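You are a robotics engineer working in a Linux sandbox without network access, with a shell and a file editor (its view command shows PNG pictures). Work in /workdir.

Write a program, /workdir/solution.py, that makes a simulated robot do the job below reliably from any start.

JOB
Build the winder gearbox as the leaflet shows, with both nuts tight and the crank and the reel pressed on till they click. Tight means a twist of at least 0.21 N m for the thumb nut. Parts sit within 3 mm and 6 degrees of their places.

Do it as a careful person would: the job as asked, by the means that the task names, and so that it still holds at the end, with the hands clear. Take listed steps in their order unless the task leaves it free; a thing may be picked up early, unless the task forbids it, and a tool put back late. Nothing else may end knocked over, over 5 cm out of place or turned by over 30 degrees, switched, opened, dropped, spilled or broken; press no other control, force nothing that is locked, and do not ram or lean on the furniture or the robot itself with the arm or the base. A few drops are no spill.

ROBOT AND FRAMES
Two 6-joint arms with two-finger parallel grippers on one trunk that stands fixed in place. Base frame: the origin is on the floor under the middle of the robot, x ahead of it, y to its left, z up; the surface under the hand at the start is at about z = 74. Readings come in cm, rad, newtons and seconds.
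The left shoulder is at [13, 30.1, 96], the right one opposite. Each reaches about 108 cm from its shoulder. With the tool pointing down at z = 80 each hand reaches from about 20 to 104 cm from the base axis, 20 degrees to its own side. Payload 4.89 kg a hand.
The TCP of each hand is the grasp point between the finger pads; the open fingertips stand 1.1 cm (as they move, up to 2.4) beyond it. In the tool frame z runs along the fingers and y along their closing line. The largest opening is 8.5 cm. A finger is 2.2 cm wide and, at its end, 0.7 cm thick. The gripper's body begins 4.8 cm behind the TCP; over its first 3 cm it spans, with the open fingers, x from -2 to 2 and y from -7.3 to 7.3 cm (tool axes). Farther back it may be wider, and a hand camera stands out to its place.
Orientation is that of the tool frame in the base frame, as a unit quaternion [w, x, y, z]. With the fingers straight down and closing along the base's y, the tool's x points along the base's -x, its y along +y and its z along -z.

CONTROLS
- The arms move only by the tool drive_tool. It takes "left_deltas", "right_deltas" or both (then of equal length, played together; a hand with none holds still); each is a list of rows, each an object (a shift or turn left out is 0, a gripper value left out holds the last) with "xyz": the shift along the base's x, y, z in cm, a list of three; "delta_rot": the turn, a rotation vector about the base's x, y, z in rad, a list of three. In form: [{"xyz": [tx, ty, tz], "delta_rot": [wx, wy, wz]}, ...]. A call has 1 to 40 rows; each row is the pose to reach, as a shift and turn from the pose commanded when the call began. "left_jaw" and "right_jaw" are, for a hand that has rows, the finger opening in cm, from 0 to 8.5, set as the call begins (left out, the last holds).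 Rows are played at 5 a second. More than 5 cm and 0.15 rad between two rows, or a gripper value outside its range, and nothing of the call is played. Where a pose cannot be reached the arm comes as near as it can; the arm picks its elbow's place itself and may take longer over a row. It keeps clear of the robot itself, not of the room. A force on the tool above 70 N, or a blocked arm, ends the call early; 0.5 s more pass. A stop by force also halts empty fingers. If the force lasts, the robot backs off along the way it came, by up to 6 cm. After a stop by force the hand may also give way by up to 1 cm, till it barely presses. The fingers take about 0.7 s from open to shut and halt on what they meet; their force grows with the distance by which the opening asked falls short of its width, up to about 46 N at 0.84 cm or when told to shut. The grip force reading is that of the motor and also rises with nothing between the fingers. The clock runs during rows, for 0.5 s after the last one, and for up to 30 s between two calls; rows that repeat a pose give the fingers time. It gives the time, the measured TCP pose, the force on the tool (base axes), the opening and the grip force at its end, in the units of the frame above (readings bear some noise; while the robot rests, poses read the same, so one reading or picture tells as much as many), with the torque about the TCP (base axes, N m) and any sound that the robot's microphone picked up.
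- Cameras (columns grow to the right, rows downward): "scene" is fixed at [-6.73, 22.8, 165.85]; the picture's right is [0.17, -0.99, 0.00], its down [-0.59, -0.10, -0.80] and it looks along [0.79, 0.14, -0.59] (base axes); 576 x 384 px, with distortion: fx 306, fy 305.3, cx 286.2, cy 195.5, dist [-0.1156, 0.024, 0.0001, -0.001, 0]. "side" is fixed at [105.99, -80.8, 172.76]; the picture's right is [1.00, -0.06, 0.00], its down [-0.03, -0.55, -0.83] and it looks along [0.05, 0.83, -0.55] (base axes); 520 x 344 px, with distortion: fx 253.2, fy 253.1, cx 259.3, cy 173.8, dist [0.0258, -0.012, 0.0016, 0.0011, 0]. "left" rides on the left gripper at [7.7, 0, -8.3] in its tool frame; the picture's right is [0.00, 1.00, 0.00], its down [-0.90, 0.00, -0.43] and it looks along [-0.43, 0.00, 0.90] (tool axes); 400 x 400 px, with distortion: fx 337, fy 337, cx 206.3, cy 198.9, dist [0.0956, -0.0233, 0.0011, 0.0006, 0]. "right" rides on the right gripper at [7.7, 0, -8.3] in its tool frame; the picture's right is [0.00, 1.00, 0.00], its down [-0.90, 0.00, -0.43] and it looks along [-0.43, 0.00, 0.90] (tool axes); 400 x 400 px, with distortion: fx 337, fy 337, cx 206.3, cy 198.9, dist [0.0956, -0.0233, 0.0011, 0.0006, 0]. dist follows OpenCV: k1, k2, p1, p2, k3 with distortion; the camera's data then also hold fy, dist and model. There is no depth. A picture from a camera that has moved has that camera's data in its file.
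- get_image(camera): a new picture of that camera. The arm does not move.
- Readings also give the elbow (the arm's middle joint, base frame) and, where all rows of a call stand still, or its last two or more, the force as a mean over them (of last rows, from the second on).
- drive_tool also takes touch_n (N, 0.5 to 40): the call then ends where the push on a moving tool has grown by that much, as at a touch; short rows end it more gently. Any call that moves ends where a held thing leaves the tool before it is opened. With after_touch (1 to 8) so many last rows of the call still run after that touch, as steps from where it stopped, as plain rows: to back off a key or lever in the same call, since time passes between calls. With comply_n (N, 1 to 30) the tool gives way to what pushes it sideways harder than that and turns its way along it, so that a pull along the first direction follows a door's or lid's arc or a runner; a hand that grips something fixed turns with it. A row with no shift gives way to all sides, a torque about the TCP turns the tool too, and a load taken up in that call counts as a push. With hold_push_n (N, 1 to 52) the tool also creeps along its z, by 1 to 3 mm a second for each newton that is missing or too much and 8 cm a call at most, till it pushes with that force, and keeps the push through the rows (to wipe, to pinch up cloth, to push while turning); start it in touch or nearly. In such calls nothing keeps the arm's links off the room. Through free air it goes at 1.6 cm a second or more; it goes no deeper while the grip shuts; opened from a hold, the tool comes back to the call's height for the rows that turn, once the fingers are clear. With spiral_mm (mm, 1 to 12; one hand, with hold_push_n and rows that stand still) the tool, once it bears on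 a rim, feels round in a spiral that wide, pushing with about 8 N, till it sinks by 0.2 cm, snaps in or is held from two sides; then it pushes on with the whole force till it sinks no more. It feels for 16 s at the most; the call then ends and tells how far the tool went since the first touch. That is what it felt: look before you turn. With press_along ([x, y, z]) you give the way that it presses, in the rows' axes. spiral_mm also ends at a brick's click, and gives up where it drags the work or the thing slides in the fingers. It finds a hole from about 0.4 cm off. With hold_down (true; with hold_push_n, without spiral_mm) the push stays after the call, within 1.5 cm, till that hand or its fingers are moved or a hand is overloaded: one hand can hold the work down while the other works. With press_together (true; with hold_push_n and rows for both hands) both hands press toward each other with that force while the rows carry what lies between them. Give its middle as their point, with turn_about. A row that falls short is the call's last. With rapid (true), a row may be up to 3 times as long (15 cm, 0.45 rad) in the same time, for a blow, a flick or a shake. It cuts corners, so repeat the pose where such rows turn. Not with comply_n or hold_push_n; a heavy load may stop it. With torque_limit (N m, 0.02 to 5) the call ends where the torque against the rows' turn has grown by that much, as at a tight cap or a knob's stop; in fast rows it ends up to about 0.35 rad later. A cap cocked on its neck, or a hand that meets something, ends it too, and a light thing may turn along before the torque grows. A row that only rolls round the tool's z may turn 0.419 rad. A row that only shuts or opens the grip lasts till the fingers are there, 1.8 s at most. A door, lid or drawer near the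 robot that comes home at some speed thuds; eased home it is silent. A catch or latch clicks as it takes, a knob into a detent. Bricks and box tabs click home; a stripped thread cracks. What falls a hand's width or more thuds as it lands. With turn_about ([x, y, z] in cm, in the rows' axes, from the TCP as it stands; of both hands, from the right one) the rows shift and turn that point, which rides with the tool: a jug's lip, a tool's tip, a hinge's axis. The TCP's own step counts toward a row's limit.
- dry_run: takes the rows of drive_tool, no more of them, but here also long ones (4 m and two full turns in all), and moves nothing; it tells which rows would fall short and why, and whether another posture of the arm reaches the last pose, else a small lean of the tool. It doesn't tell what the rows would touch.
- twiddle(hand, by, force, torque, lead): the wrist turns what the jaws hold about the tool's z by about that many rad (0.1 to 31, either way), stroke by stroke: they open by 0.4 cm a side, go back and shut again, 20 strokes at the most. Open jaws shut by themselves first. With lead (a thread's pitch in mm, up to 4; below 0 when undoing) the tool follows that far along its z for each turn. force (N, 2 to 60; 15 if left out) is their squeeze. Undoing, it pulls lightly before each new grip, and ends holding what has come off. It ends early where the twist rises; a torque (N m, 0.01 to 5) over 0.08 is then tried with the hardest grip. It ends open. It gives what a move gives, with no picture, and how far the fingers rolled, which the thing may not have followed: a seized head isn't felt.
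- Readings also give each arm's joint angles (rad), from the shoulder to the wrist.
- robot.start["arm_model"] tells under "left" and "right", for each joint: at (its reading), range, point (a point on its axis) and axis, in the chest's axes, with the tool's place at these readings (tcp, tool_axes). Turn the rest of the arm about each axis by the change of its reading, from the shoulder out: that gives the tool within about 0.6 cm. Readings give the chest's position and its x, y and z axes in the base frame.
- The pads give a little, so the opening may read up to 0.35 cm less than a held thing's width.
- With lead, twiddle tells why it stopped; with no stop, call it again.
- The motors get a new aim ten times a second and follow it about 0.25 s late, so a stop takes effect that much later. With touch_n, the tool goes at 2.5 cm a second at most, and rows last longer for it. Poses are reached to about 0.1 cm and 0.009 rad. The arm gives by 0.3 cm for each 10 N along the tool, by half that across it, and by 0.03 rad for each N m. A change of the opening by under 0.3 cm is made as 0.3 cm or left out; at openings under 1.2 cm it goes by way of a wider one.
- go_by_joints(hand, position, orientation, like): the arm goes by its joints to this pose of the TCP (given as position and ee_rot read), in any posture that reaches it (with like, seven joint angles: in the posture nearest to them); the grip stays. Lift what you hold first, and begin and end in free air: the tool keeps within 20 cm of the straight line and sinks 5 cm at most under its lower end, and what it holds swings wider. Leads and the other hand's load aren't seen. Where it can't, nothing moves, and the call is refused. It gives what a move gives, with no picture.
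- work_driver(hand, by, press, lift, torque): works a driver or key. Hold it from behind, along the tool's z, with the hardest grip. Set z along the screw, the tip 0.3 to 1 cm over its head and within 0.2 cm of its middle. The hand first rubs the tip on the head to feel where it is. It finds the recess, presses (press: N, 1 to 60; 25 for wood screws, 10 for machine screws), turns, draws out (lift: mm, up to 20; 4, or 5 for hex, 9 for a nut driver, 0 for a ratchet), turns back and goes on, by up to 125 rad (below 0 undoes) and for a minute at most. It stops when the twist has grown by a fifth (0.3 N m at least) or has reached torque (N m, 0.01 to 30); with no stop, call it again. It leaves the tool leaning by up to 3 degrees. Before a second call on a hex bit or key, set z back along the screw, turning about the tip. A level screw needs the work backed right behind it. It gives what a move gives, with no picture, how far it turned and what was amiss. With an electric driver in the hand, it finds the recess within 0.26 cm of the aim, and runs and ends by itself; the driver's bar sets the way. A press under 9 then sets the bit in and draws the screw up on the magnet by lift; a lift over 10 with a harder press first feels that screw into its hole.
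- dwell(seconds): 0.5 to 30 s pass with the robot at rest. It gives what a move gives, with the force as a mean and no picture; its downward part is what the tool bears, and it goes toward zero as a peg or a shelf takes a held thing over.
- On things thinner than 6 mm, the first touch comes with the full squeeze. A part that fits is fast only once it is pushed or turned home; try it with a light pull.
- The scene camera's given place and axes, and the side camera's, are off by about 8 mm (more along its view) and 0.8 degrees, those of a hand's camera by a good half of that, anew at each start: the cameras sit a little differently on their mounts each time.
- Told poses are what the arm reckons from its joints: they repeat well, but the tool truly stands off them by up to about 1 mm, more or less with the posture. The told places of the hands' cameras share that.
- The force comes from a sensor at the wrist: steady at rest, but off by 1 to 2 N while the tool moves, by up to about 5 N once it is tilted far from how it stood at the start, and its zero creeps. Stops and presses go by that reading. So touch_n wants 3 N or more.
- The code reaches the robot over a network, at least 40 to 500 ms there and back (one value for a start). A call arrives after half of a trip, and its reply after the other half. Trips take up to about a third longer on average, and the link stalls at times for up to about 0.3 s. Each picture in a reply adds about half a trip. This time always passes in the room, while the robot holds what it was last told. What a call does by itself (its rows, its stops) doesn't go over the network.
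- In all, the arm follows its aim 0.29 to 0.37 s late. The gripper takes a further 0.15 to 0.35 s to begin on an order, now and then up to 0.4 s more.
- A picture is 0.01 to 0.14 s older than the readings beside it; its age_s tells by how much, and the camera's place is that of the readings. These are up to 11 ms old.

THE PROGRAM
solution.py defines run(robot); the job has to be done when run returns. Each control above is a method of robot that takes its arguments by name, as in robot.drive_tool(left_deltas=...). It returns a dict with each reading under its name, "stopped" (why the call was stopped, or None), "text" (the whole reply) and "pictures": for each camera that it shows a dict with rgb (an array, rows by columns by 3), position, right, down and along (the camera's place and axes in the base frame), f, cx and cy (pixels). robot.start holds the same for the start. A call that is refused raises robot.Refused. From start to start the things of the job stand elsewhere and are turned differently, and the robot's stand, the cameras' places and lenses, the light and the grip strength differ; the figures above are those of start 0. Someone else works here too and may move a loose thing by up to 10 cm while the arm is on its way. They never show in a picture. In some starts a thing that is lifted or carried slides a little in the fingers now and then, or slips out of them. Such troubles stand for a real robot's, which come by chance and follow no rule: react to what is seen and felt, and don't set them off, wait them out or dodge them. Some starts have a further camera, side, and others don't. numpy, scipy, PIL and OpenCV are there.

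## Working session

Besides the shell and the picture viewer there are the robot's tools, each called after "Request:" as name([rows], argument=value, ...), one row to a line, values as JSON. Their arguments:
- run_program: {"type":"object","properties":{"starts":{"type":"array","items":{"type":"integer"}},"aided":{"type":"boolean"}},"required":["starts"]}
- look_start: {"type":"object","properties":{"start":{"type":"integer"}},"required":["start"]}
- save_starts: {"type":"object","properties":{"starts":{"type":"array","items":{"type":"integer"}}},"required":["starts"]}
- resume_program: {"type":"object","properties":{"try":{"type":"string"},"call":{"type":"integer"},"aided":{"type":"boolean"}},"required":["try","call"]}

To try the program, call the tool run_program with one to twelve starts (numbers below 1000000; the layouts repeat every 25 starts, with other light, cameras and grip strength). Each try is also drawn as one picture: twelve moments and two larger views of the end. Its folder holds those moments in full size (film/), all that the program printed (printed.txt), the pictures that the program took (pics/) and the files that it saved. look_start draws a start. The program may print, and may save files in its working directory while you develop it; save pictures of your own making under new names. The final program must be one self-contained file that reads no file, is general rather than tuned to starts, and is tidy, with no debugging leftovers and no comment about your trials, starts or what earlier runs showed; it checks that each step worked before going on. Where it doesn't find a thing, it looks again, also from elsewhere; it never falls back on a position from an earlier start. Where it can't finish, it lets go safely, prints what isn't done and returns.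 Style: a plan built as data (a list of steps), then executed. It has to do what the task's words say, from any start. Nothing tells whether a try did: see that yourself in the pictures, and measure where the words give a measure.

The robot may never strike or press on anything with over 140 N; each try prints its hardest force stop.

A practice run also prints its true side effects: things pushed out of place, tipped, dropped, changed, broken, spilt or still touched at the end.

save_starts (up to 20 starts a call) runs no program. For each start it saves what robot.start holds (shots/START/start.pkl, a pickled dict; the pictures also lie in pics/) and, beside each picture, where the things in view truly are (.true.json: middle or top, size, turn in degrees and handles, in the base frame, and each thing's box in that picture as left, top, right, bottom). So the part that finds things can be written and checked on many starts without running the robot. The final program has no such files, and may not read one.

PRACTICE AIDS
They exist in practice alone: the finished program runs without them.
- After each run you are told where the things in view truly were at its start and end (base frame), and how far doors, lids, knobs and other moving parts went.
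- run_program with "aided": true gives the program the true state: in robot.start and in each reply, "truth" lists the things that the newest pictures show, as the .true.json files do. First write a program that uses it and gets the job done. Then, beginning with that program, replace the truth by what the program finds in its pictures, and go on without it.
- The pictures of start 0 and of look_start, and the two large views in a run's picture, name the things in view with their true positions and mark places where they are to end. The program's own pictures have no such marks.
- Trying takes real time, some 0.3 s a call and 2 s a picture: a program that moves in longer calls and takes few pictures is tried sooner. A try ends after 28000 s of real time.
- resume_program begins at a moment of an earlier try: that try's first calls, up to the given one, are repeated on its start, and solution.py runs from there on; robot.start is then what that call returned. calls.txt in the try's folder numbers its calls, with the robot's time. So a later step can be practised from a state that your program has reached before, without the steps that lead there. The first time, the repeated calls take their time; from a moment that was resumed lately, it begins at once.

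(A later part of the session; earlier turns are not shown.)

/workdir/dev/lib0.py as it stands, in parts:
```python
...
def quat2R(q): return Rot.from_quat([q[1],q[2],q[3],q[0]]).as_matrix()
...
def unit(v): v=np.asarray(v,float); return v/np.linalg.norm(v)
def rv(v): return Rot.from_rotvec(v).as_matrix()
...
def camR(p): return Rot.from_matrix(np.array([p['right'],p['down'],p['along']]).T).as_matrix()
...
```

View /workdir/dev/a.png

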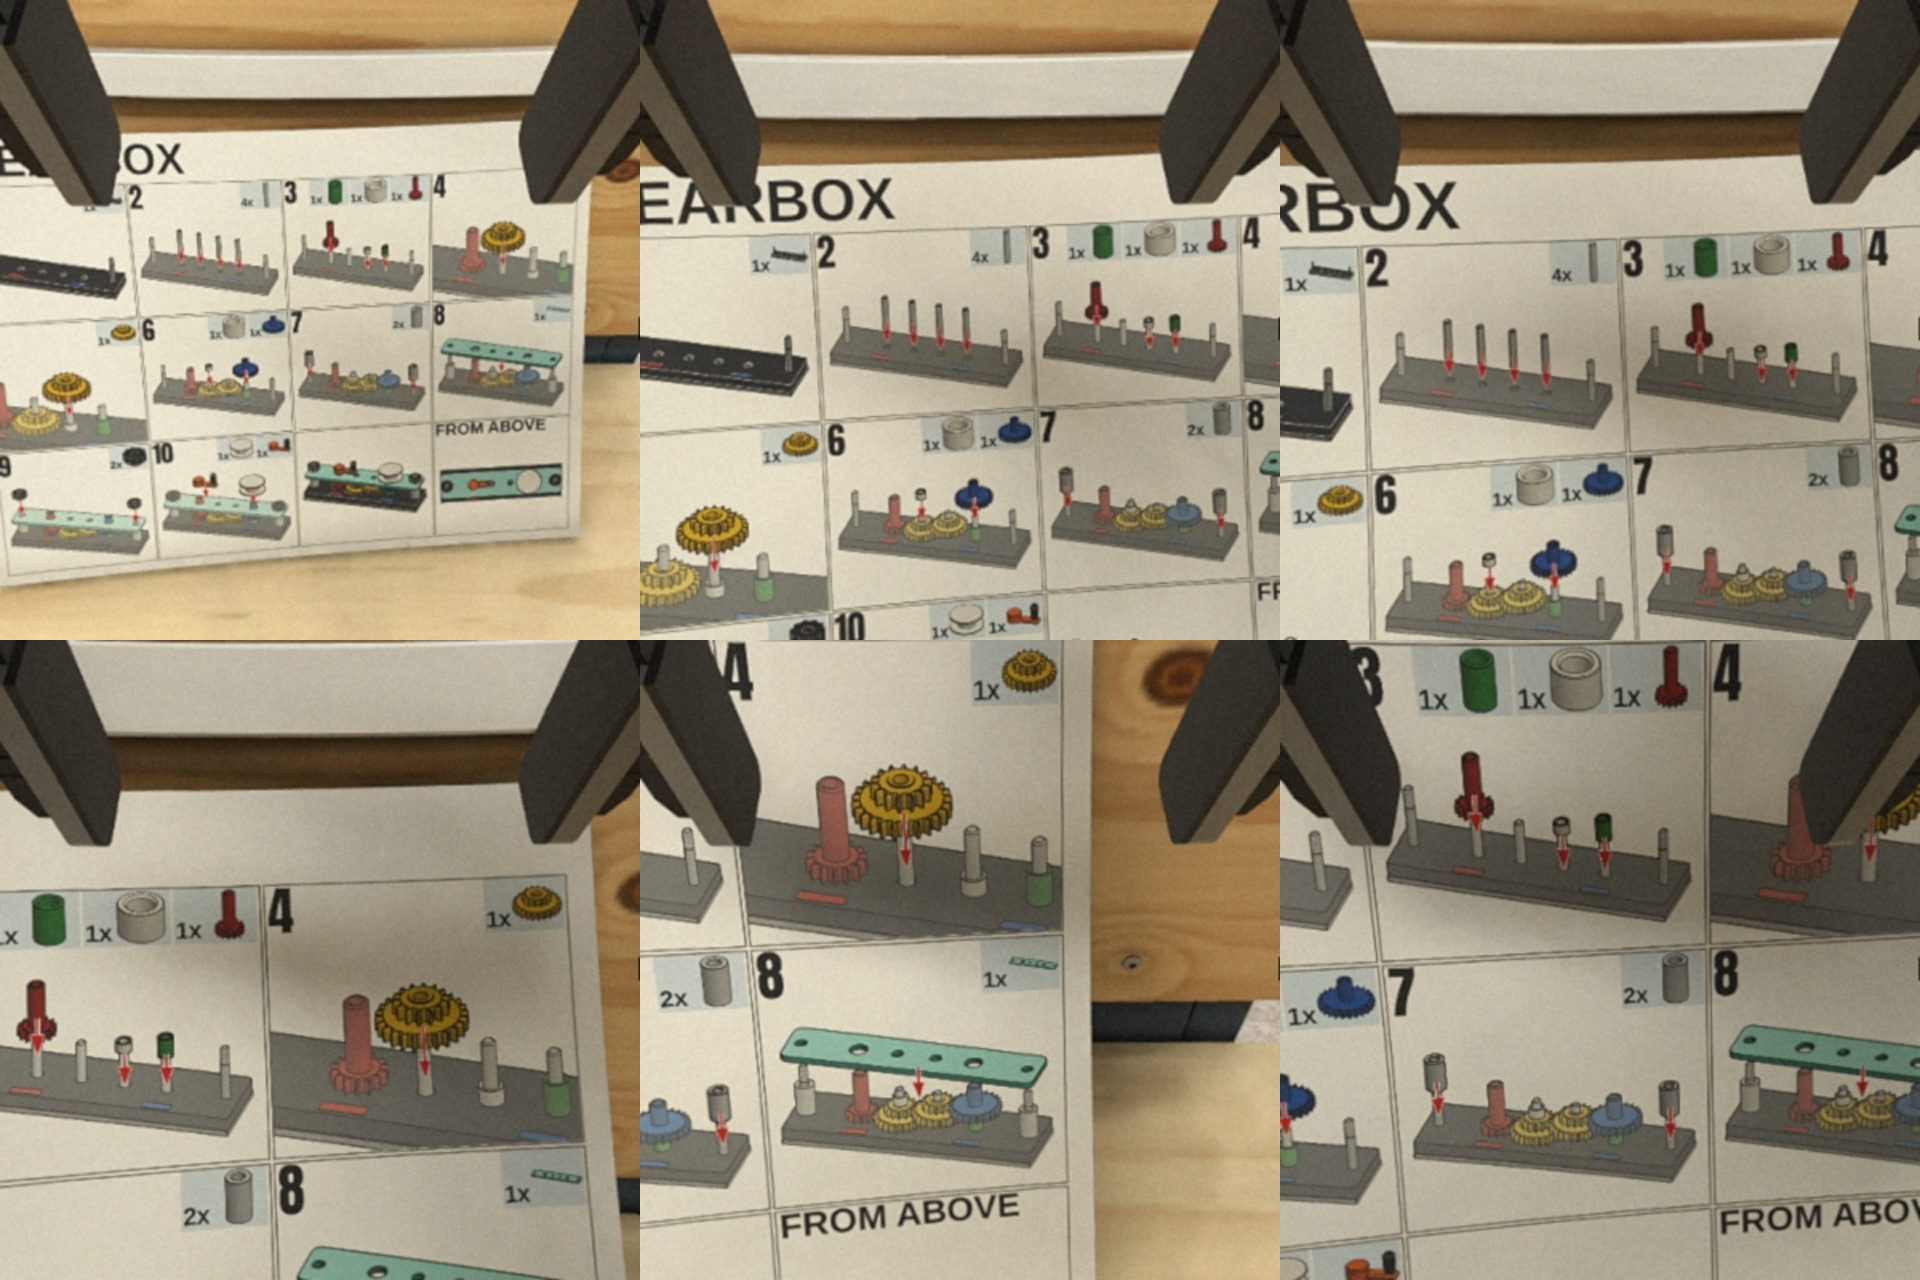

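View /workdir/dev/b.png

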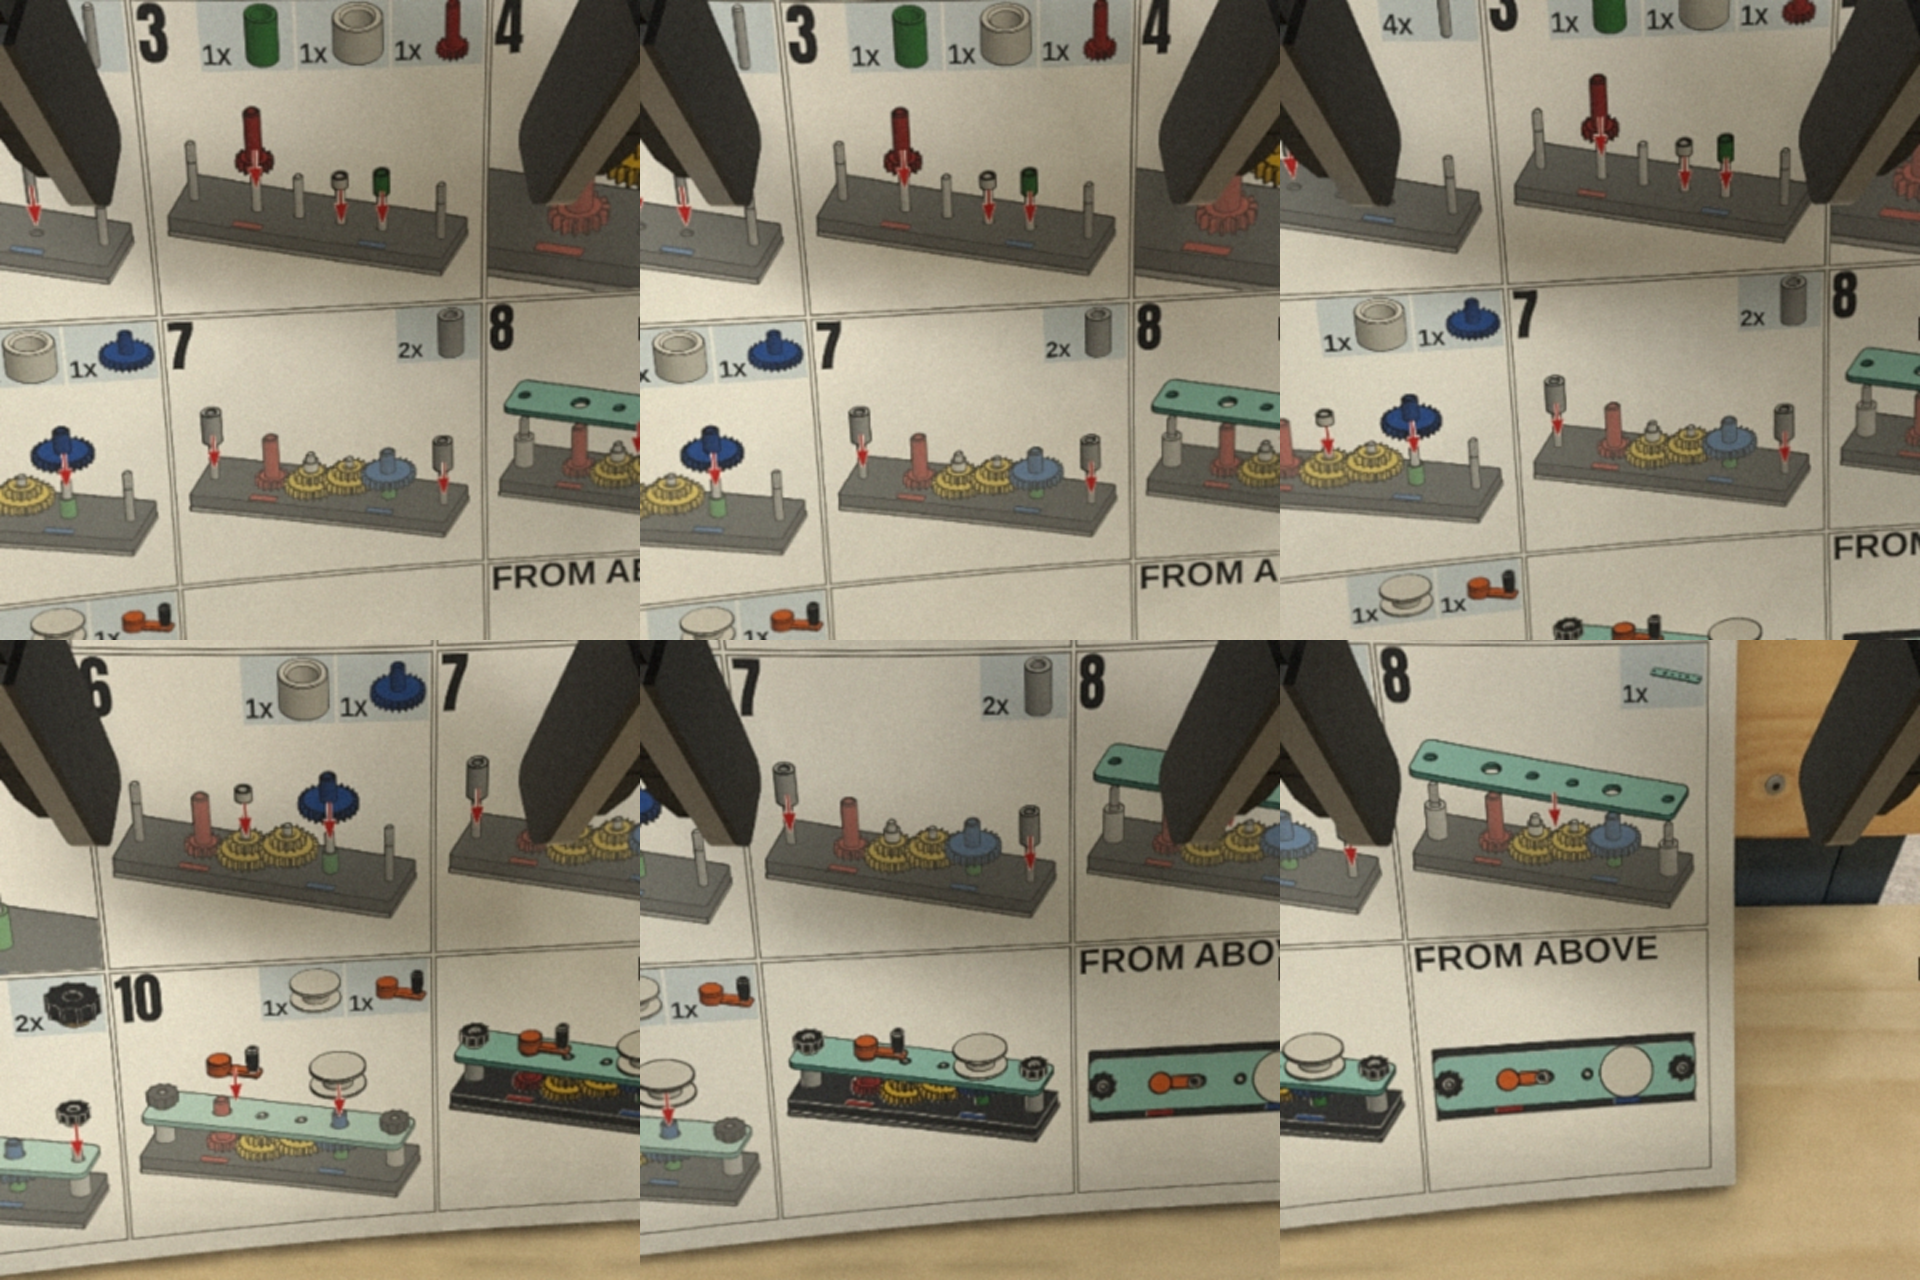

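View /workdir/dev/c.png

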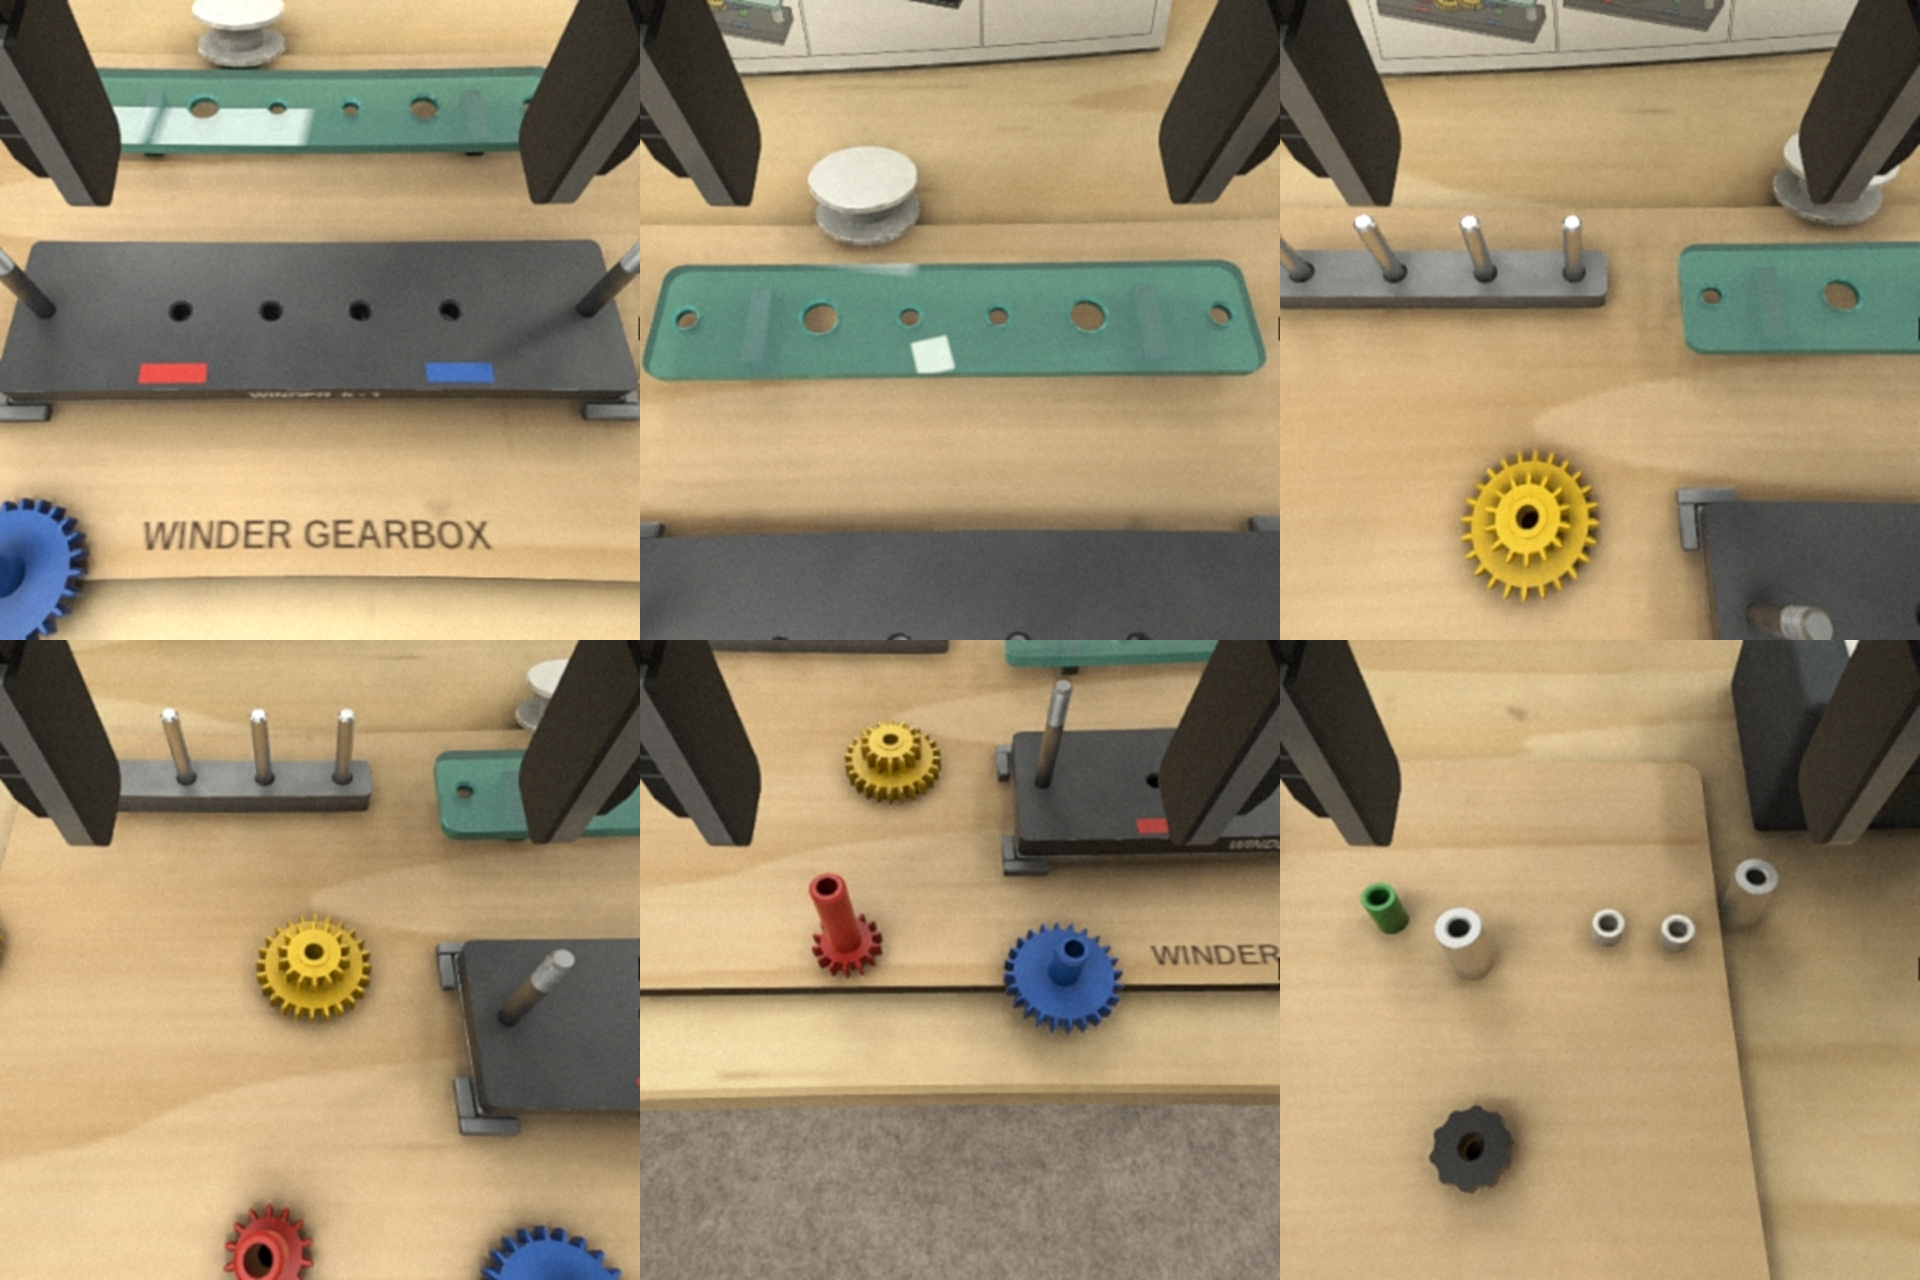

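```bash
cd /workdir; python3 -c "
import json,glob,pickle,numpy as np,collections
S=collections.defaultdict(list)
for i in range(25):
    th={}
    for f in glob.glob(f'shots/{i}/pics/*.true.json'):
        for t in json.load(open(f))['things']:
            th[(t['name'],tuple(t['centre']))]=t
    c=[t for k,t in th.items() if k[0]=='acrylic cover'][0]
    a=np.radians(c['yaw']); ex=np.array([np.cos(a),np.sin(a)]); ey=np.array([-ex[1],ex[0]])
    o=np.array(c['centre'][:2])-12*ey
    for k,t in th.items():
        d=np.array(t['centre'][:2])-o
        S[t['name']].append('%d:(%.1f,%.1f,%.1f%s)'%(i,d@ex,d@ey,t['centre'][2],'' if t['tilt']==0 else ' T%d'%t['tilt']))
for k in S:
    if k in('acrylic cover','address label'): continue
    print(k,' '.join(S[k][:8] if k in('steel axle','label feeder') else S[k]));print()
"
```

```text
crank gear 0:(-20.4,-8.2,77.5) 1:(-35.7,-10.6,76.9 T20) 2:(-21.4,-12.2,76.9 T20) 3:(-15.9,-0.1,77.5) 4:(-32.9,4.0,77.5) 5:(-36.2,-7.0,76.9 T20) 6:(-21.3,5.7,77.5) 7:(-4.5,-8.1,77.5) 8:(-25.1,-3.9,77.5) 9:(-9.0,-9.1,77.5) 10:(-25.9,-2.3,77.5) 11:(-35.9,7.9,76.9 T22) 12:(-17.6,-6.9,77.5) 13:(-20.1,-7.8,77.5) 14:(-18.5,-9.6,77.5) 15:(-39.7,-2.4,75.2 T102) 16:(-26.6,-7.8,77.5) 17:(-21.1,-1.6,77.5) 18:(-19.4,4.2,77.5) 19:(4.2,-12.2,76.9 T20) 20:(-16.9,-0.5,77.5) 21:(-39.3,1.1,75.2 T102) 22:(-22.1,7.3,77.5) 23:(-33.5,-4.7,77.5) 24:(-12.5,-6.7,77.5)

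short spacer 0:(28.9,7.7,75.5) 0:(31.9,7.4,75.5) 1:(33.9,0.5,75.5) 1:(22.3,-5.8,75.5) 2:(16.3,-9.1,75.5) 3:(0.1,-7.2,75.5) 4:(20.4,-3.1,75.5) 4:(19.2,-6.9,75.5) 5:(31.1,5.8,75.5) 5:(33.9,-6.2,75.5) 6:(36.4,-9.4,74.5 T180) 6:(25.5,-11.3,74.5) 7:(26.8,6.7,75.5) 7:(27.5,1.6,75.5) 8:(31.4,4.9,75.5) 8:(27.6,-3.5,75.5) 9:(29.7,-9.5,75.5) 10:(0.6,-5.4,75.5) 10:(21.5,-9.1,75.5) 11:(18.7,-7.4,75.5) 12:(19.7,-5.1,75.5) 12:(11.7,7.7,75.5) 13:(-4.5,-8.1,75.5) 13:(19.7,-2.1,75.5) 14:(9.5,8.7,75.5) 14:(22.6,-4.1,75.5) 15:(11.2,-6.7,75.5) 15:(33.0,8.8,75.5) 16:(35.4,7.8,74.5) 16:(4.9,8.1,75.5) 17:(31.8,4.5,75.5) 17:(17.7,1.7,75.5) 18:(22.0,-0.1,75.5) 18:(-4.0,8.3,75.5) 19:(31.8,3.8,75.5) 19:(31.6,7.0,75.5) 20:(4.5,-8.9,75.5) 20:(17.9,7.4,75.5) 21:(28.9,3.0,75.5) 22:(9.0,-7.0,75.5) 23:(31.5,4.4,75.5) 23:(30.9,-9.0,75.5) 24:(-11.6,7.5,75.5) 24:(11.5,-7.2,75.5)

long spacer 0:(19.3,8.4,76.0) 2:(-1.0,-10.8,75.0) 4:(32.3,7.8,76.0) 5:(34.9,-2.4,75.0) 6:(1.7,-9.5,76.0) 7:(31.5,4.4,76.0) 8:(4.0,-8.3,76.0) 9:(10.5,-8.7,76.0) 10:(35.8,-1.4,74.7 T90) 11:(6.8,-6.4,76.0) 12:(22.4,1.9,76.0) 13:(19.0,-11.2,75.0) 14:(32.5,5.8,76.0) 15:(-1.5,-6.2,76.0) 16:(25.3,-8.9,76.0) 17:(13.4,-6.0,76.0) 18:(31.5,1.5,76.0) 19:(19.7,-10.8,75.0) 20:(1.1,-12.3,74.7 T90) 21:(20.6,-11.3,75.0) 22:(13.4,6.8,76.0) 23:(12.9,-5.9,76.0) 24:(32.9,-5.1,76.0)

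double gear 0:(-18.8,2.9,76.0) 0:(-35.4,3.8,75.7 T16) 1:(-16.1,-11.3,75.7 T16) 1:(-24.7,6.0,76.0) 2:(-12.6,-9.1,76.0) 2:(-30.6,-9.7,76.0) 3:(-19.2,6.3,76.0) 3:(-35.1,0.9,75.7 T17) 4:(-22.7,6.0,76.0) 4:(-35.3,-2.5,75.7 T16) 5:(-11.3,-11.1,75.7 T17) 5:(-32.5,6.1,76.0) 6:(-3.5,-8.6,76.0) 6:(-25.4,-3.2,76.0) 7:(-16.1,-9.1,76.0) 7:(-28.4,7.5,76.0) 8:(-19.5,4.9,76.0) 8:(-33.2,-10.5,75.9 T21) 9:(-18.9,-7.6,76.0) 9:(-31.9,8.0,76.0) 10:(-35.7,-4.9,75.6 T14) 10:(-35.4,3.7,75.6 T15) 11:(-17.0,-0.0,76.0) 11:(-17.0,8.0,76.0) 12:(-18.5,1.1,76.0) 12:(-4.2,-8.5,76.0) 13:(-18.8,2.4,76.0) 13:(-35.5,-3.1,75.6 T15) 14:(-19.4,5.0,76.0) 14:(-30.3,3.4,76.0) 15:(-19.5,-6.0,76.0) 15:(-22.8,3.7,76.0) 16:(-6.6,-8.6,76.0) 16:(-25.2,6.6,76.0) 17:(-19.4,5.0,76.0) 17:(-28.5,5.0,76.0) 18:(-4.4,-9.2,76.0) 18:(-32.2,3.4,76.0) 19:(-20.9,-0.0,76.0) 19:(-19.2,-11.0,75.7 T18) 20:(-10.7,-11.6,75.6 T15) 20:(-29.7,0.1,76.0) 21:(-20.6,-9.6,76.0) 21:(-21.5,7.9,76.0) 22:(-4.2,-8.9,76.0) 22:(-33.7,2.0,76.0) 23:(-12.0,-9.0,76.0) 23:(-20.9,7.5,76.0) 24:(-19.7,-9.4,76.0) 24:(-22.6,2.8,76.0)

reel gear 0:(-11.0,-9.8,76.5) 1:(-27.2,-9.7,76.5) 2:(-32.9,-2.7,76.5) 3:(-29.8,-11.7,76.2 T15) 4:(-25.5,-2.7,76.5) 5:(-21.8,-11.1,76.3 T19) 6:(-24.7,-11.8,76.1 T15) 7:(-23.8,-7.7,76.5) 8:(-9.3,-9.1,76.5) 9:(-17.4,8.6,76.5) 10:(-8.7,-11.7,76.2 T15) 11:(-4.7,-11.8,76.1 T15) 12:(-27.6,-9.7,76.5) 13:(-35.6,6.9,76.2 T15) 14:(-29.2,-6.6,76.5) 15:(3.9,-11.4,76.2 T16) 16:(-35.0,-3.6,76.3 T19) 17:(-26.9,-11.0,76.3 T19) 18:(-25.2,-7.9,76.5) 19:(-33.3,-9.3,76.5) 20:(-31.1,-9.5,76.5) 21:(-2.5,-8.3,76.5) 22:(-33.0,-8.6,76.5) 23:(-25.0,-5.5,76.5) 24:(-29.9,-8.1,76.5)

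metal pillar 0:(23.0,6.3,76.5) 0:(35.2,9.3,75.5) 1:(33.8,-7.8,76.5) 1:(20.6,-2.4,76.5) 2:(33.2,-5.1,76.5) 2:(26.4,8.4,76.5) 3:(29.7,2.5,76.5) 3:(36.5,-3.6,74.9 T90) 4:(5.7,-7.1,76.5) 4:(33.6,-5.5,76.5) 5:(10.2,-11.3,75.5) 5:(21.6,5.4,76.5) 6:(21.8,-8.7,76.5) 6:(12.0,6.2,76.5) 7:(19.0,-8.6,76.5) 7:(18.3,4.6,76.5) 8:(30.2,-9.6,76.5) 8:(14.4,-11.3,75.5) 9:(17.7,-11.9,74.9 T90) 9:(16.8,0.8,76.5) 10:(19.0,7.6,76.5) 10:(9.5,-7.3,76.5) 11:(27.2,-9.0,76.5) 11:(31.6,6.0,76.5) 12:(6.3,-7.1,76.5) 12:(16.8,-12.9,74.9 T90) 13:(29.9,-11.0,75.5) 13:(24.5,0.9,76.5) 14:(1.2,-11.4,75.5) 14:(-9.4,-13.0,74.9 T90) 15:(27.7,5.9,76.5) 15:(18.7,-11.1,75.5) 16:(31.0,0.5,76.5) 16:(16.5,-6.2,76.5) 17:(32.4,-11.5,75.5) 17:(10.4,-12.5,74.9 T90) 18:(4.0,-11.1,75.5) 18:(16.2,1.6,76.5) 19:(5.5,-6.2,76.5) 19:(26.2,-4.3,76.5) 20:(-16.5,6.8,76.5) 20:(22.3,-7.9,76.5) 21:(36.8,8.3,74.9 T90) 21:(36.0,-2.4,74.9 T90) 22:(14.1,-13.0,74.9 T90) 22:(25.2,-12.8,74.9 T90) 23:(31.3,-1.2,76.5) 23:(37.1,-5.1,74.9 T90) 24:(36.5,2.9,74.9 T90) 24:(32.6,-9.5,76.5)

thumb nut 0:(16.8,-10.9,75.2 T50) 0:(23.9,-1.6,75.7) 1:(13.4,-8.2,75.7) 1:(33.7,8.4,75.7) 2:(34.7,-0.6,75.3 T55) 2:(18.6,8.3,75.7) 3:(7.9,-10.8,75.2 T53) 3:(-6.2,-6.7,75.7) 4:(-0.8,-7.3,75.7) 4:(25.7,-2.3,75.7) 5:(25.0,-11.1,75.0 T17) 5:(30.9,1.9,75.7) 6:(17.1,-7.8,75.7) 6:(26.0,7.3,75.7) 7:(9.3,-8.9,75.7) 7:(35.0,-4.6,75.1 T43) 8:(20.4,-8.2,75.7) 8:(16.1,2.9,75.7) 9:(34.8,-8.1,75.2 T52) 9:(33.3,0.8,75.7) 10:(34.7,4.7,75.3 T57) 10:(3.2,-9.3,75.7) 11:(21.4,8.0,75.7) 11:(27.9,-1.9,75.7) 12:(28.0,0.8,75.7) 12:(28.6,-5.8,75.7) 13:(27.1,-6.5,75.7) 13:(1.6,-10.7,75.3 T53) 14:(21.5,-9.5,75.7) 14:(9.8,-8.6,75.7) 15:(22.8,-2.3,75.7) 15:(34.8,-7.0,75.3 T54) 16:(19.3,-11.0,75.0 T17) 16:(11.8,-8.3,75.7) 17:(18.2,8.5,75.7) 17:(-9.3,-7.3,75.7) 18:(20.6,-12.0,74.8) 18:(35.4,-7.2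,75.4 T90) 19:(36.0,-1.6,74.8) 19:(12.5,-7.3,75.7) 20:(22.0,-3.2,75.7) 20:(32.8,-12.3,74.8) 21:(15.8,-9.6,75.7) 21:(25.7,-11.0,75.0 T17) 22:(3.3,-8.8,75.7) 22:(30.3,-9.4,75.7) 23:(18.2,-7.9,75.7) 23:(26.0,1.8,75.7) 24:(21.9,-10.9,75.2 T48) 24:(15.4,1.6,75.7)

crank 0:(29.4,-9.1,75.9 T86) 1:(28.5,-11.5,75.4 T102) 2:(24.0,-3.7,75.9 T94) 3:(36.1,8.7,75.0 T119) 5:(21.5,-1.2,75.9 T94) 6:(33.1,8.5,75.9 T93) 7:(26.9,-3.5,75.9 T94) 8:(32.5,-3.8,75.9 T91) 9:(24.7,1.0,75.9 T94) 10:(32.4,-7.1,75.9 T94) 11:(20.9,-0.0,75.9 T94) 12:(12.0,-8.0,75.9 T93) 15:(29.5,-6.3,75.9 T94) 18:(26.2,-9.6,75.8 T93) 19:(21.3,-6.3,75.9 T94) 21:(24.2,-2.6,75.9 T94) 22:(28.4,3.5,75.9 T94) 23:(5.8,-11.5,75.5 T63)

take-up reel 0:(-4.3,19.3,75.8 T16) 1:(27.2,11.9,76.1) 2:(19.2,22.3,75.1) 3:(19.6,17.3,76.1) 6:(21.7,20.7,75.6 T11) 8:(27.4,19.7,75.7 T14) 9:(10.6,20.8,75.1) 10:(28.6,18.9,75.9 T18) 11:(28.9,15.2,76.1) 12:(11.9,19.0,75.8 T18) 15:(24.7,21.9,75.1) 18:(11.4,23.4,75.1) 19:(23.3,21.9,75.1) 21:(16.0,21.3,75.1)

label feeder 0:(42.5,19.0,77.7) 1:(42.6,19.1,77.7) 8:(42.4,19.1,77.7) 9:(42.5,19.1,77.7) 19:(42.5,19.1,77.7)

gearbox base 1:(0.1,0.0,78.6) 9:(-0.0,-0.0,78.6)

steel axle 2:(-25.2,13.5,77.5) 2:(-21.2,13.5,77.5) 2:(-17.2,13.5,77.5) 3:(-29.1,13.6,77.5) 3:(-25.1,13.5,77.5) 3:(-21.1,13.5,77.5) 4:(-29.1,13.6,77.5) 4:(-25.1,13.5,77.5)
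```

```bash
cd /workdir
cat > dev/kin.py <<'E'
class Kin:
    """Closed-form kinematics of one arm, in the posture that it starts in."""
    def __init__(s, start, hand):
        m = start['arm_model'][hand]
        keep = [0, 1, 3, 4, 5, 6]
        s.at = np.array(m['at'])[keep]
        s.range = np.array(m['range'])[keep]
        s.pt = np.array(m['point'])[keep] + start['chest position']
        s.ax = np.array([unit(m['axis'][i]) for i in keep])
        s.tcp = np.array(m['tcp']) + start['chest position']
        s.R = np.array(m['tool_axes']).T
    def fk(s, q):
        p, R = s.tcp.copy(), s.R.copy()
        for i in range(5, -1, -1):
            T = rv(s.ax[i] * (q[i] - s.at[i]))
            p, R = s.pt[i] + T @ (p - s.pt[i]), T @ R
        return p, R
E
python3 -c "
exec(open('dev/lib0.py').read());exec(open('dev/kin.py').read())
np.set_printoptions(precision=3,suppress=True)
for st in (0,2):
  d=pickle.load(open(f'shots/{st}/start.pkl','rb'))
  for h in ('left','right'):
    k=Kin(d,h)
    q=np.array([0,0,np.pi/2,np.pi/2,np.pi/2,0.])
    pts=k.pt.copy();ax=k.ax.copy()
    for i in range(5,-1,-1):
        T=rv(k.ax[i]*(q[i]-k.at[i]))
        pts[i+1:]=k.pt[i]+(pts[i+1:]-k.pt[i])@T.T; ax[i+1:]=ax[i+1:]@T.T
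    print(h);print(np.c_[pts,ax]);print(k.fk(q))
L=pickle.load(open('runs/005_start0/log.pkl','rb'))
k=Kin(pickle.load(open(f'shots/0/start.pkl','rb')),'left')
for l in L[::3]:
    o=l[3];p,R=k.fk(np.array(o['left_joint angles'])[[0,1,3,4,5,6]]);print(p-o['left_position'],Rot.from_matrix(R@quat2R(o['left_ee_rot']).T).as_rotvec(), quat2R(o['left_ee_rot']).T@(l[2]['position']-o['left_position']), Rot.from_matrix(quat2R(o['left_ee_rot']).T@camR(l[2])).as_rotvec())
"
```

```text
left
[[  6.01   42.     96.      0.      0.     -1.   ]
 [  6.016  28.202  96.     -0.      1.      0.   ]
 [  6.007  41.303 138.506  -0.      1.     -0.   ]
 [ 45.205  41.306 138.51    0.     -1.     -0.   ]
 [ 45.205  28.603 138.51    1.      0.     -0.   ]
 [ 55.206  28.605 128.504  -0.     -0.      1.   ]]
(array([ 55.209,  28.611, 114.304]), array([[-1., -0.,  0.],
       [-0.,  1.,  0.],
       [-0.,  0., -1.]]))
right
[[  6.01  -42.     96.      0.      0.      1.   ]
 [  6.009 -28.202  96.     -0.      1.      0.   ]
 [  6.006 -41.304 138.503  -0.      1.      0.   ]
 [ 45.211 -41.299 138.496   0.     -1.      0.   ]
 [ 45.212 -28.597 138.496  -1.     -0.      0.   ]
 [ 55.21  -28.597 128.496   0.      0.     -1.   ]]
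(array([ 55.212, -28.599, 114.296]), array([[-1., -0.,  0.],
       [-0.,  1.,  0.],
       [-0.,  0., -1.]]))
left
[[  6.     42.01   96.      0.      0.     -1.   ]
 [  6.001  28.205  96.     -0.      1.      0.   ]
 [  5.997  41.313 138.497  -0.      1.      0.   ]
 [ 45.196  41.314 138.5     0.     -1.     -0.   ]
 [ 45.197  28.614 138.5     1.      0.     -0.   ]
 [ 55.201  28.617 128.492  -0.     -0.      1.   ]]
(array([ 55.205,  28.61 , 114.292]), array([[-1., -0.,  0.],
       [-0.,  1.,  0.],
       [-0.,  0., -1.]]))
right
[[  6.    -41.99   96.      0.      0.      1.   ]
 [  5.998 -28.193  96.     -0.      1.      0.   ]
 [  5.997 -41.286 138.505  -0.      1.     -0.   ]
 [ 45.207 -41.289 138.505   0.     -1.      0.   ]
 [ 45.202 -28.591 138.505  -1.     -0.     -0.   ]
 [ 55.204 -28.591 128.501   0.      0.     -1.   ]]
(array([ 55.201, -28.588, 114.301]), array([[-1., -0.,  0.],
       [-0.,  1.,  0.],
       [-0.,  0., -1.]]))Traceback (most recent call last):
  File "<string>", line 17, in <module>
    o=l[3];p,R=k.fk(np.array(o['left_joint angles'])[[0,1,3,4,5,6]]);print(p-o['left_position'],Rot.from_matrix(R@quat2R(o['left_ee_rot']).T).as_rotvec(), quat2R(o['left_ee_rot']).T@(l[2]['position']-o['left_position']), Rot.from_matrix(quat2R(o['left_ee_rot']).T@camR(l[2])).as_rotvec())
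                             ~^^^^^^^^^^^^^^^^^^^^^
KeyError: 'left_joint angles'
```

```bash
cd /workdir; python3 -c "
exec(open('dev/lib0.py').read());exec(open('dev/kin.py').read())
np.set_printoptions(precision=4,suppress=True)
L=pickle.load(open('runs/005_start0/log.pkl','rb'))
print({k:v for k,v in L[0][3].items() if k!='truth'})
for st in range(0,25,3):
  d=pickle.load(open(f'shots/{st}/start.pkl','rb'))
  for h in ('left','right'):
    R=np.array(d['arm_model'][h]['tool_axes']).T
    print(R.T@(d['pictures'][h]['position']-d[h+'_position']), Rot.from_matrix(R.T@camR(d['pictures'][h])).as_rotvec(), d['pictures'][h]['cx'],d['pictures'][h]['cy'],d['pictures'][h]['dist'])
"; head -c 1500 runs/005_start0/printed.txt
```

```text
{'stopped': None, 'text': 'taken', 'taken': ''}
[ 7.6775  0.0524 -8.3132] [-0.3488 -0.3496  1.5425] 206.3 198.9 [ 0.0956 -0.0233  0.0011  0.0006  0.    ]
[ 7.7508  0.0032 -8.2992] [-0.3488 -0.3496  1.5424] 206.3 198.9 [ 0.0956 -0.0233  0.0011  0.0006  0.    ]
[ 7.6076 -0.0447 -8.0923] [-0.3506 -0.3501  1.5427] 206.3 198.9 [ 0.0956 -0.0233  0.0011  0.0006  0.    ]
[ 7.5984 -0.077  -8.3425] [-0.3506 -0.35    1.5428] 206.3 198.9 [ 0.0956 -0.0233  0.0011  0.0006  0.    ]
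[ 7.7858 -0.0199 -8.3239] [-0.3475 -0.3482  1.542 ] 206.3 198.9 [ 0.0956 -0.0233  0.0011  0.0006  0.    ]
[ 7.6217 -0.0636 -8.2785] [-0.3472 -0.3482  1.5422] 206.3 198.9 [ 0.0956 -0.0233  0.0011  0.0006  0.    ]
[ 7.72   -0.0461 -8.39  ] [-0.3477 -0.3505  1.5413] 206.3 198.9 [ 0.0956 -0.0233  0.0011  0.0006  0.    ]
[ 7.5758  0.0082 -8.3057] [-0.348  -0.3506  1.541 ] 206.3 198.9 [ 0.0956 -0.0233  0.0011  0.0006  0.    ]
[ 7.725  -0.0209 -8.3654] [-0.3497 -0.3487  1.5421] 206.3 198.9 [ 0.0956 -0.0233  0.0011  0.0006  0.    ]
[ 7.6033 -0.0826 -8.3053] [-0.3497 -0.3484  1.5422] 206.3 198.9 [ 0.0956 -0.0233  0.0011  0.0006  0.    ]
[ 7.5992  0.0429 -8.3717] [-0.3479 -0.3499  1.5429] 206.3 198.9 [ 0.0956 -0.0233  0.0011  0.0006  0.    ]
[ 7.7941  0.0564 -8.2961] [-0.3481 -0.3499  1.5431] 206.3 198.9 [ 0.0956 -0.0233  0.0011  0.0006  0.    ]
[ 7.6391  0.079  -8.3608] [-0.349  -0.3478  1.5427] 206.3 198.9 [ 0.0956 -0.0233  0.0011  0.0006  0.    ]
[ 7.8216  0.0287 -8.2791] [-0.3491 -0.3482  1.5427] 206.3 198.9 [ 0.0956 -0.0233  0.0011  0.0006  0.    ]
[ 7.6292 -0.0092 -8.3308] [-0.3487 -0.348   1.5428] 206.3 198.9 [ 0.0956 -0.0233  0.0011  0.0006  0.    ]
[ 7.7317  0.0665 -8.3077] [-0.3485 -0.348   1.5429] 206.3 198.9 [ 0.0956 -0.0233  0.0011  0.0006  0.    ]
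[ 7.6417 -0.0079 -8.3485] [-0.349  -0.3485  1.5411] 206.3 198.9 [ 0.0956 -0.0233  0.0011  0.0006  0.    ]
[ 7.7166  0.0786 -8.2931] [-0.3491 -0.3489  1.5413] 206.3 198.9 [ 0.0956 -0.0233  0.0011  0.0006  0.    ]
[ 91.332029    27.85224225 109.22432094] [91.25, 27.9, 109.25] None []
[111.54845339  21.77795348 102.00829255] [102.38, 24.51, 105.1] None ['left hand out of reach, approached as far as the arm can']
[104.47738558  14.70688566 102.00829255] [103.06, 20.18, 103.7] None ['left hand out of reach, approached as far as the arm can']
[ 97.40631777   7.63581785 102.00829255] [97.44, 7.65, 102.02] None []
[92.54556156  5.42550625 96.79665564] [92.56, 5.43, 96.82] None []
[99.61662937 12.49657406 96.79665564] [99.63, 12.49, 96.8] None []
[106.68769718  19.56764188  96.79665564] [100.75, 13.85, 96.67] None ['left hand out of reach, approached as far as the arm can']
[113.758765    26.63870969  96.79665564] [100.89, 14.05, 96.7] None ['left hand out of reach, approached as far as the arm can']
[110.20660331  30.19087137  89.49710473] [101.62, 15.75, 96.0] None ['left hand out of reach, approached as far as the arm can']
[103.1355355   23.11980356  89.49710473] [103.06, 23.08, 89.41] None []
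[96.06446769 16.04873575 89.49710473] [96.08, 16.01, 89.58] None []
[88.99339988  8.97766793 89.49710473] [88.97, 9.02, 89.47] None []
[70.63628518 38.26371482 89.36525541] [70.61, 38.3, 89.41] None []
[('crank gear', [81.2, 56.6, 77.5], [3.2, 3.1, 5.1]), ('short spacer', [57.5, 10.5, 75.5], [1.4, 1.4, 1.0]), ('long spacer', [64.8, 16.8, 76.0], [1.4, 1.4, 2.0]), ('double gear', [87.9, 47.6, 76.0], [5.1, 5.1, 2.0]), ('double gear', [100.2, 58.7, 75.7], [5.1, 5.1, 2.0]), ('reel gear', [73.3, 51.1, 76.
```

```bash
cd /workdir; cat > dev/kin.py <<'E'
def wrap(a): return (a + np.pi) % (2 * np.pi) - np.pi
class Kin:
    """Closed-form kinematics of one arm with its elbow up and its wrist out."""
    UPPER, FORE, SIDE, WRIST, TOOL = 42.5, 39.2, 13.4, 10.0, 24.2
    def __init__(s, start, hand):
        m = start['arm_model'][hand]
        s.hub = np.array(m['point'][0]) + start['chest position']
        s.sign = -1.0 if hand == 'left' else 1.0
    def solve(s, p, R):
        """returns (spare reach, q1, q5, q6)"""
        p, R = np.asarray(p, float), np.asarray(R, float)
        z = R[..., 2]
        w = p - s.TOOL * z - s.hub
        rad = np.hypot(w[..., 0], w[..., 1])
        az = np.arctan2(w[..., 1], w[..., 0]) - s.sign * np.arcsin(np.minimum(s.SIDE / rad, 1))
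        out = np.stack([np.cos(az), np.sin(az), 0 * az], -1)
        n = np.stack([-np.sin(az), np.cos(az), 0 * az], -1)
        a5 = np.cross(z, n); a5 /= np.linalg.norm(a5, axis=-1, keepdims=True)
        w4 = w - s.WRIST * a5
        reach = np.hypot((w4 * out).sum(-1), w4[..., 2])
        q6 = s.sign * np.arctan2((a5 * R[..., 1]).sum(-1), -(a5 * R[..., 0]).sum(-1))
        return s.UPPER + s.FORE - reach, s.sign * az, q6
E
python3 -c "
exec(open('dev/lib0.py').read());exec(open('dev/kin.py').read())
np.set_printoptions(precision=3,suppress=True)
for st in (0,2):
  d=pickle.load(open(f'shots/{st}/start.pkl','rb'))
  for h in ('left','right'):
    k=Kin(d,h); print(k.solve(d[h+'_position'],quat2R(d[h+'_ee_rot'])),d[h+'_joint angles'])
print(k.solve([69.72, 13.83, 110.97],quat2R([0.108, 0.215, 0.97, -0.043])),[0.623, 1.073, 0.0, 0.037, 1.19, 1.791, 1.052])
"
```

```text
(np.float64(47.42527768455314), np.float64(-0.5320100769486213), np.float64(-0.5320110476691988)) [-0.532, -0.436, 0.0, 2.279, 1.841, 1.571, -0.532]
(np.float64(15.573092834416101), np.float64(0.5029379290308038), np.float64(0.5029379290308038)) [0.503, 0.368, 0.0, 1.255, 1.625, 1.571, 0.503]
(np.float64(18.948262322109848), np.float64(0.49908427127069477), np.float64(0.5010842706040285)) [0.499, 0.386, 0.0, 1.389, 1.775, 1.571, 0.501]
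(np.float64(33.96457379042373), np.float64(-0.5746811449613706), np.float64(-0.5766802309764183)) [-0.574, -0.148, 0.0, 1.895, 1.749, 1.571, -0.576]
(np.float64(0.04220849404622129), np.float64(0.6230053649623464), np.float64(1.0503236939344693)) [0.623, 1.073, 0.0, 0.037, 1.19, 1.791, 1.052]
```

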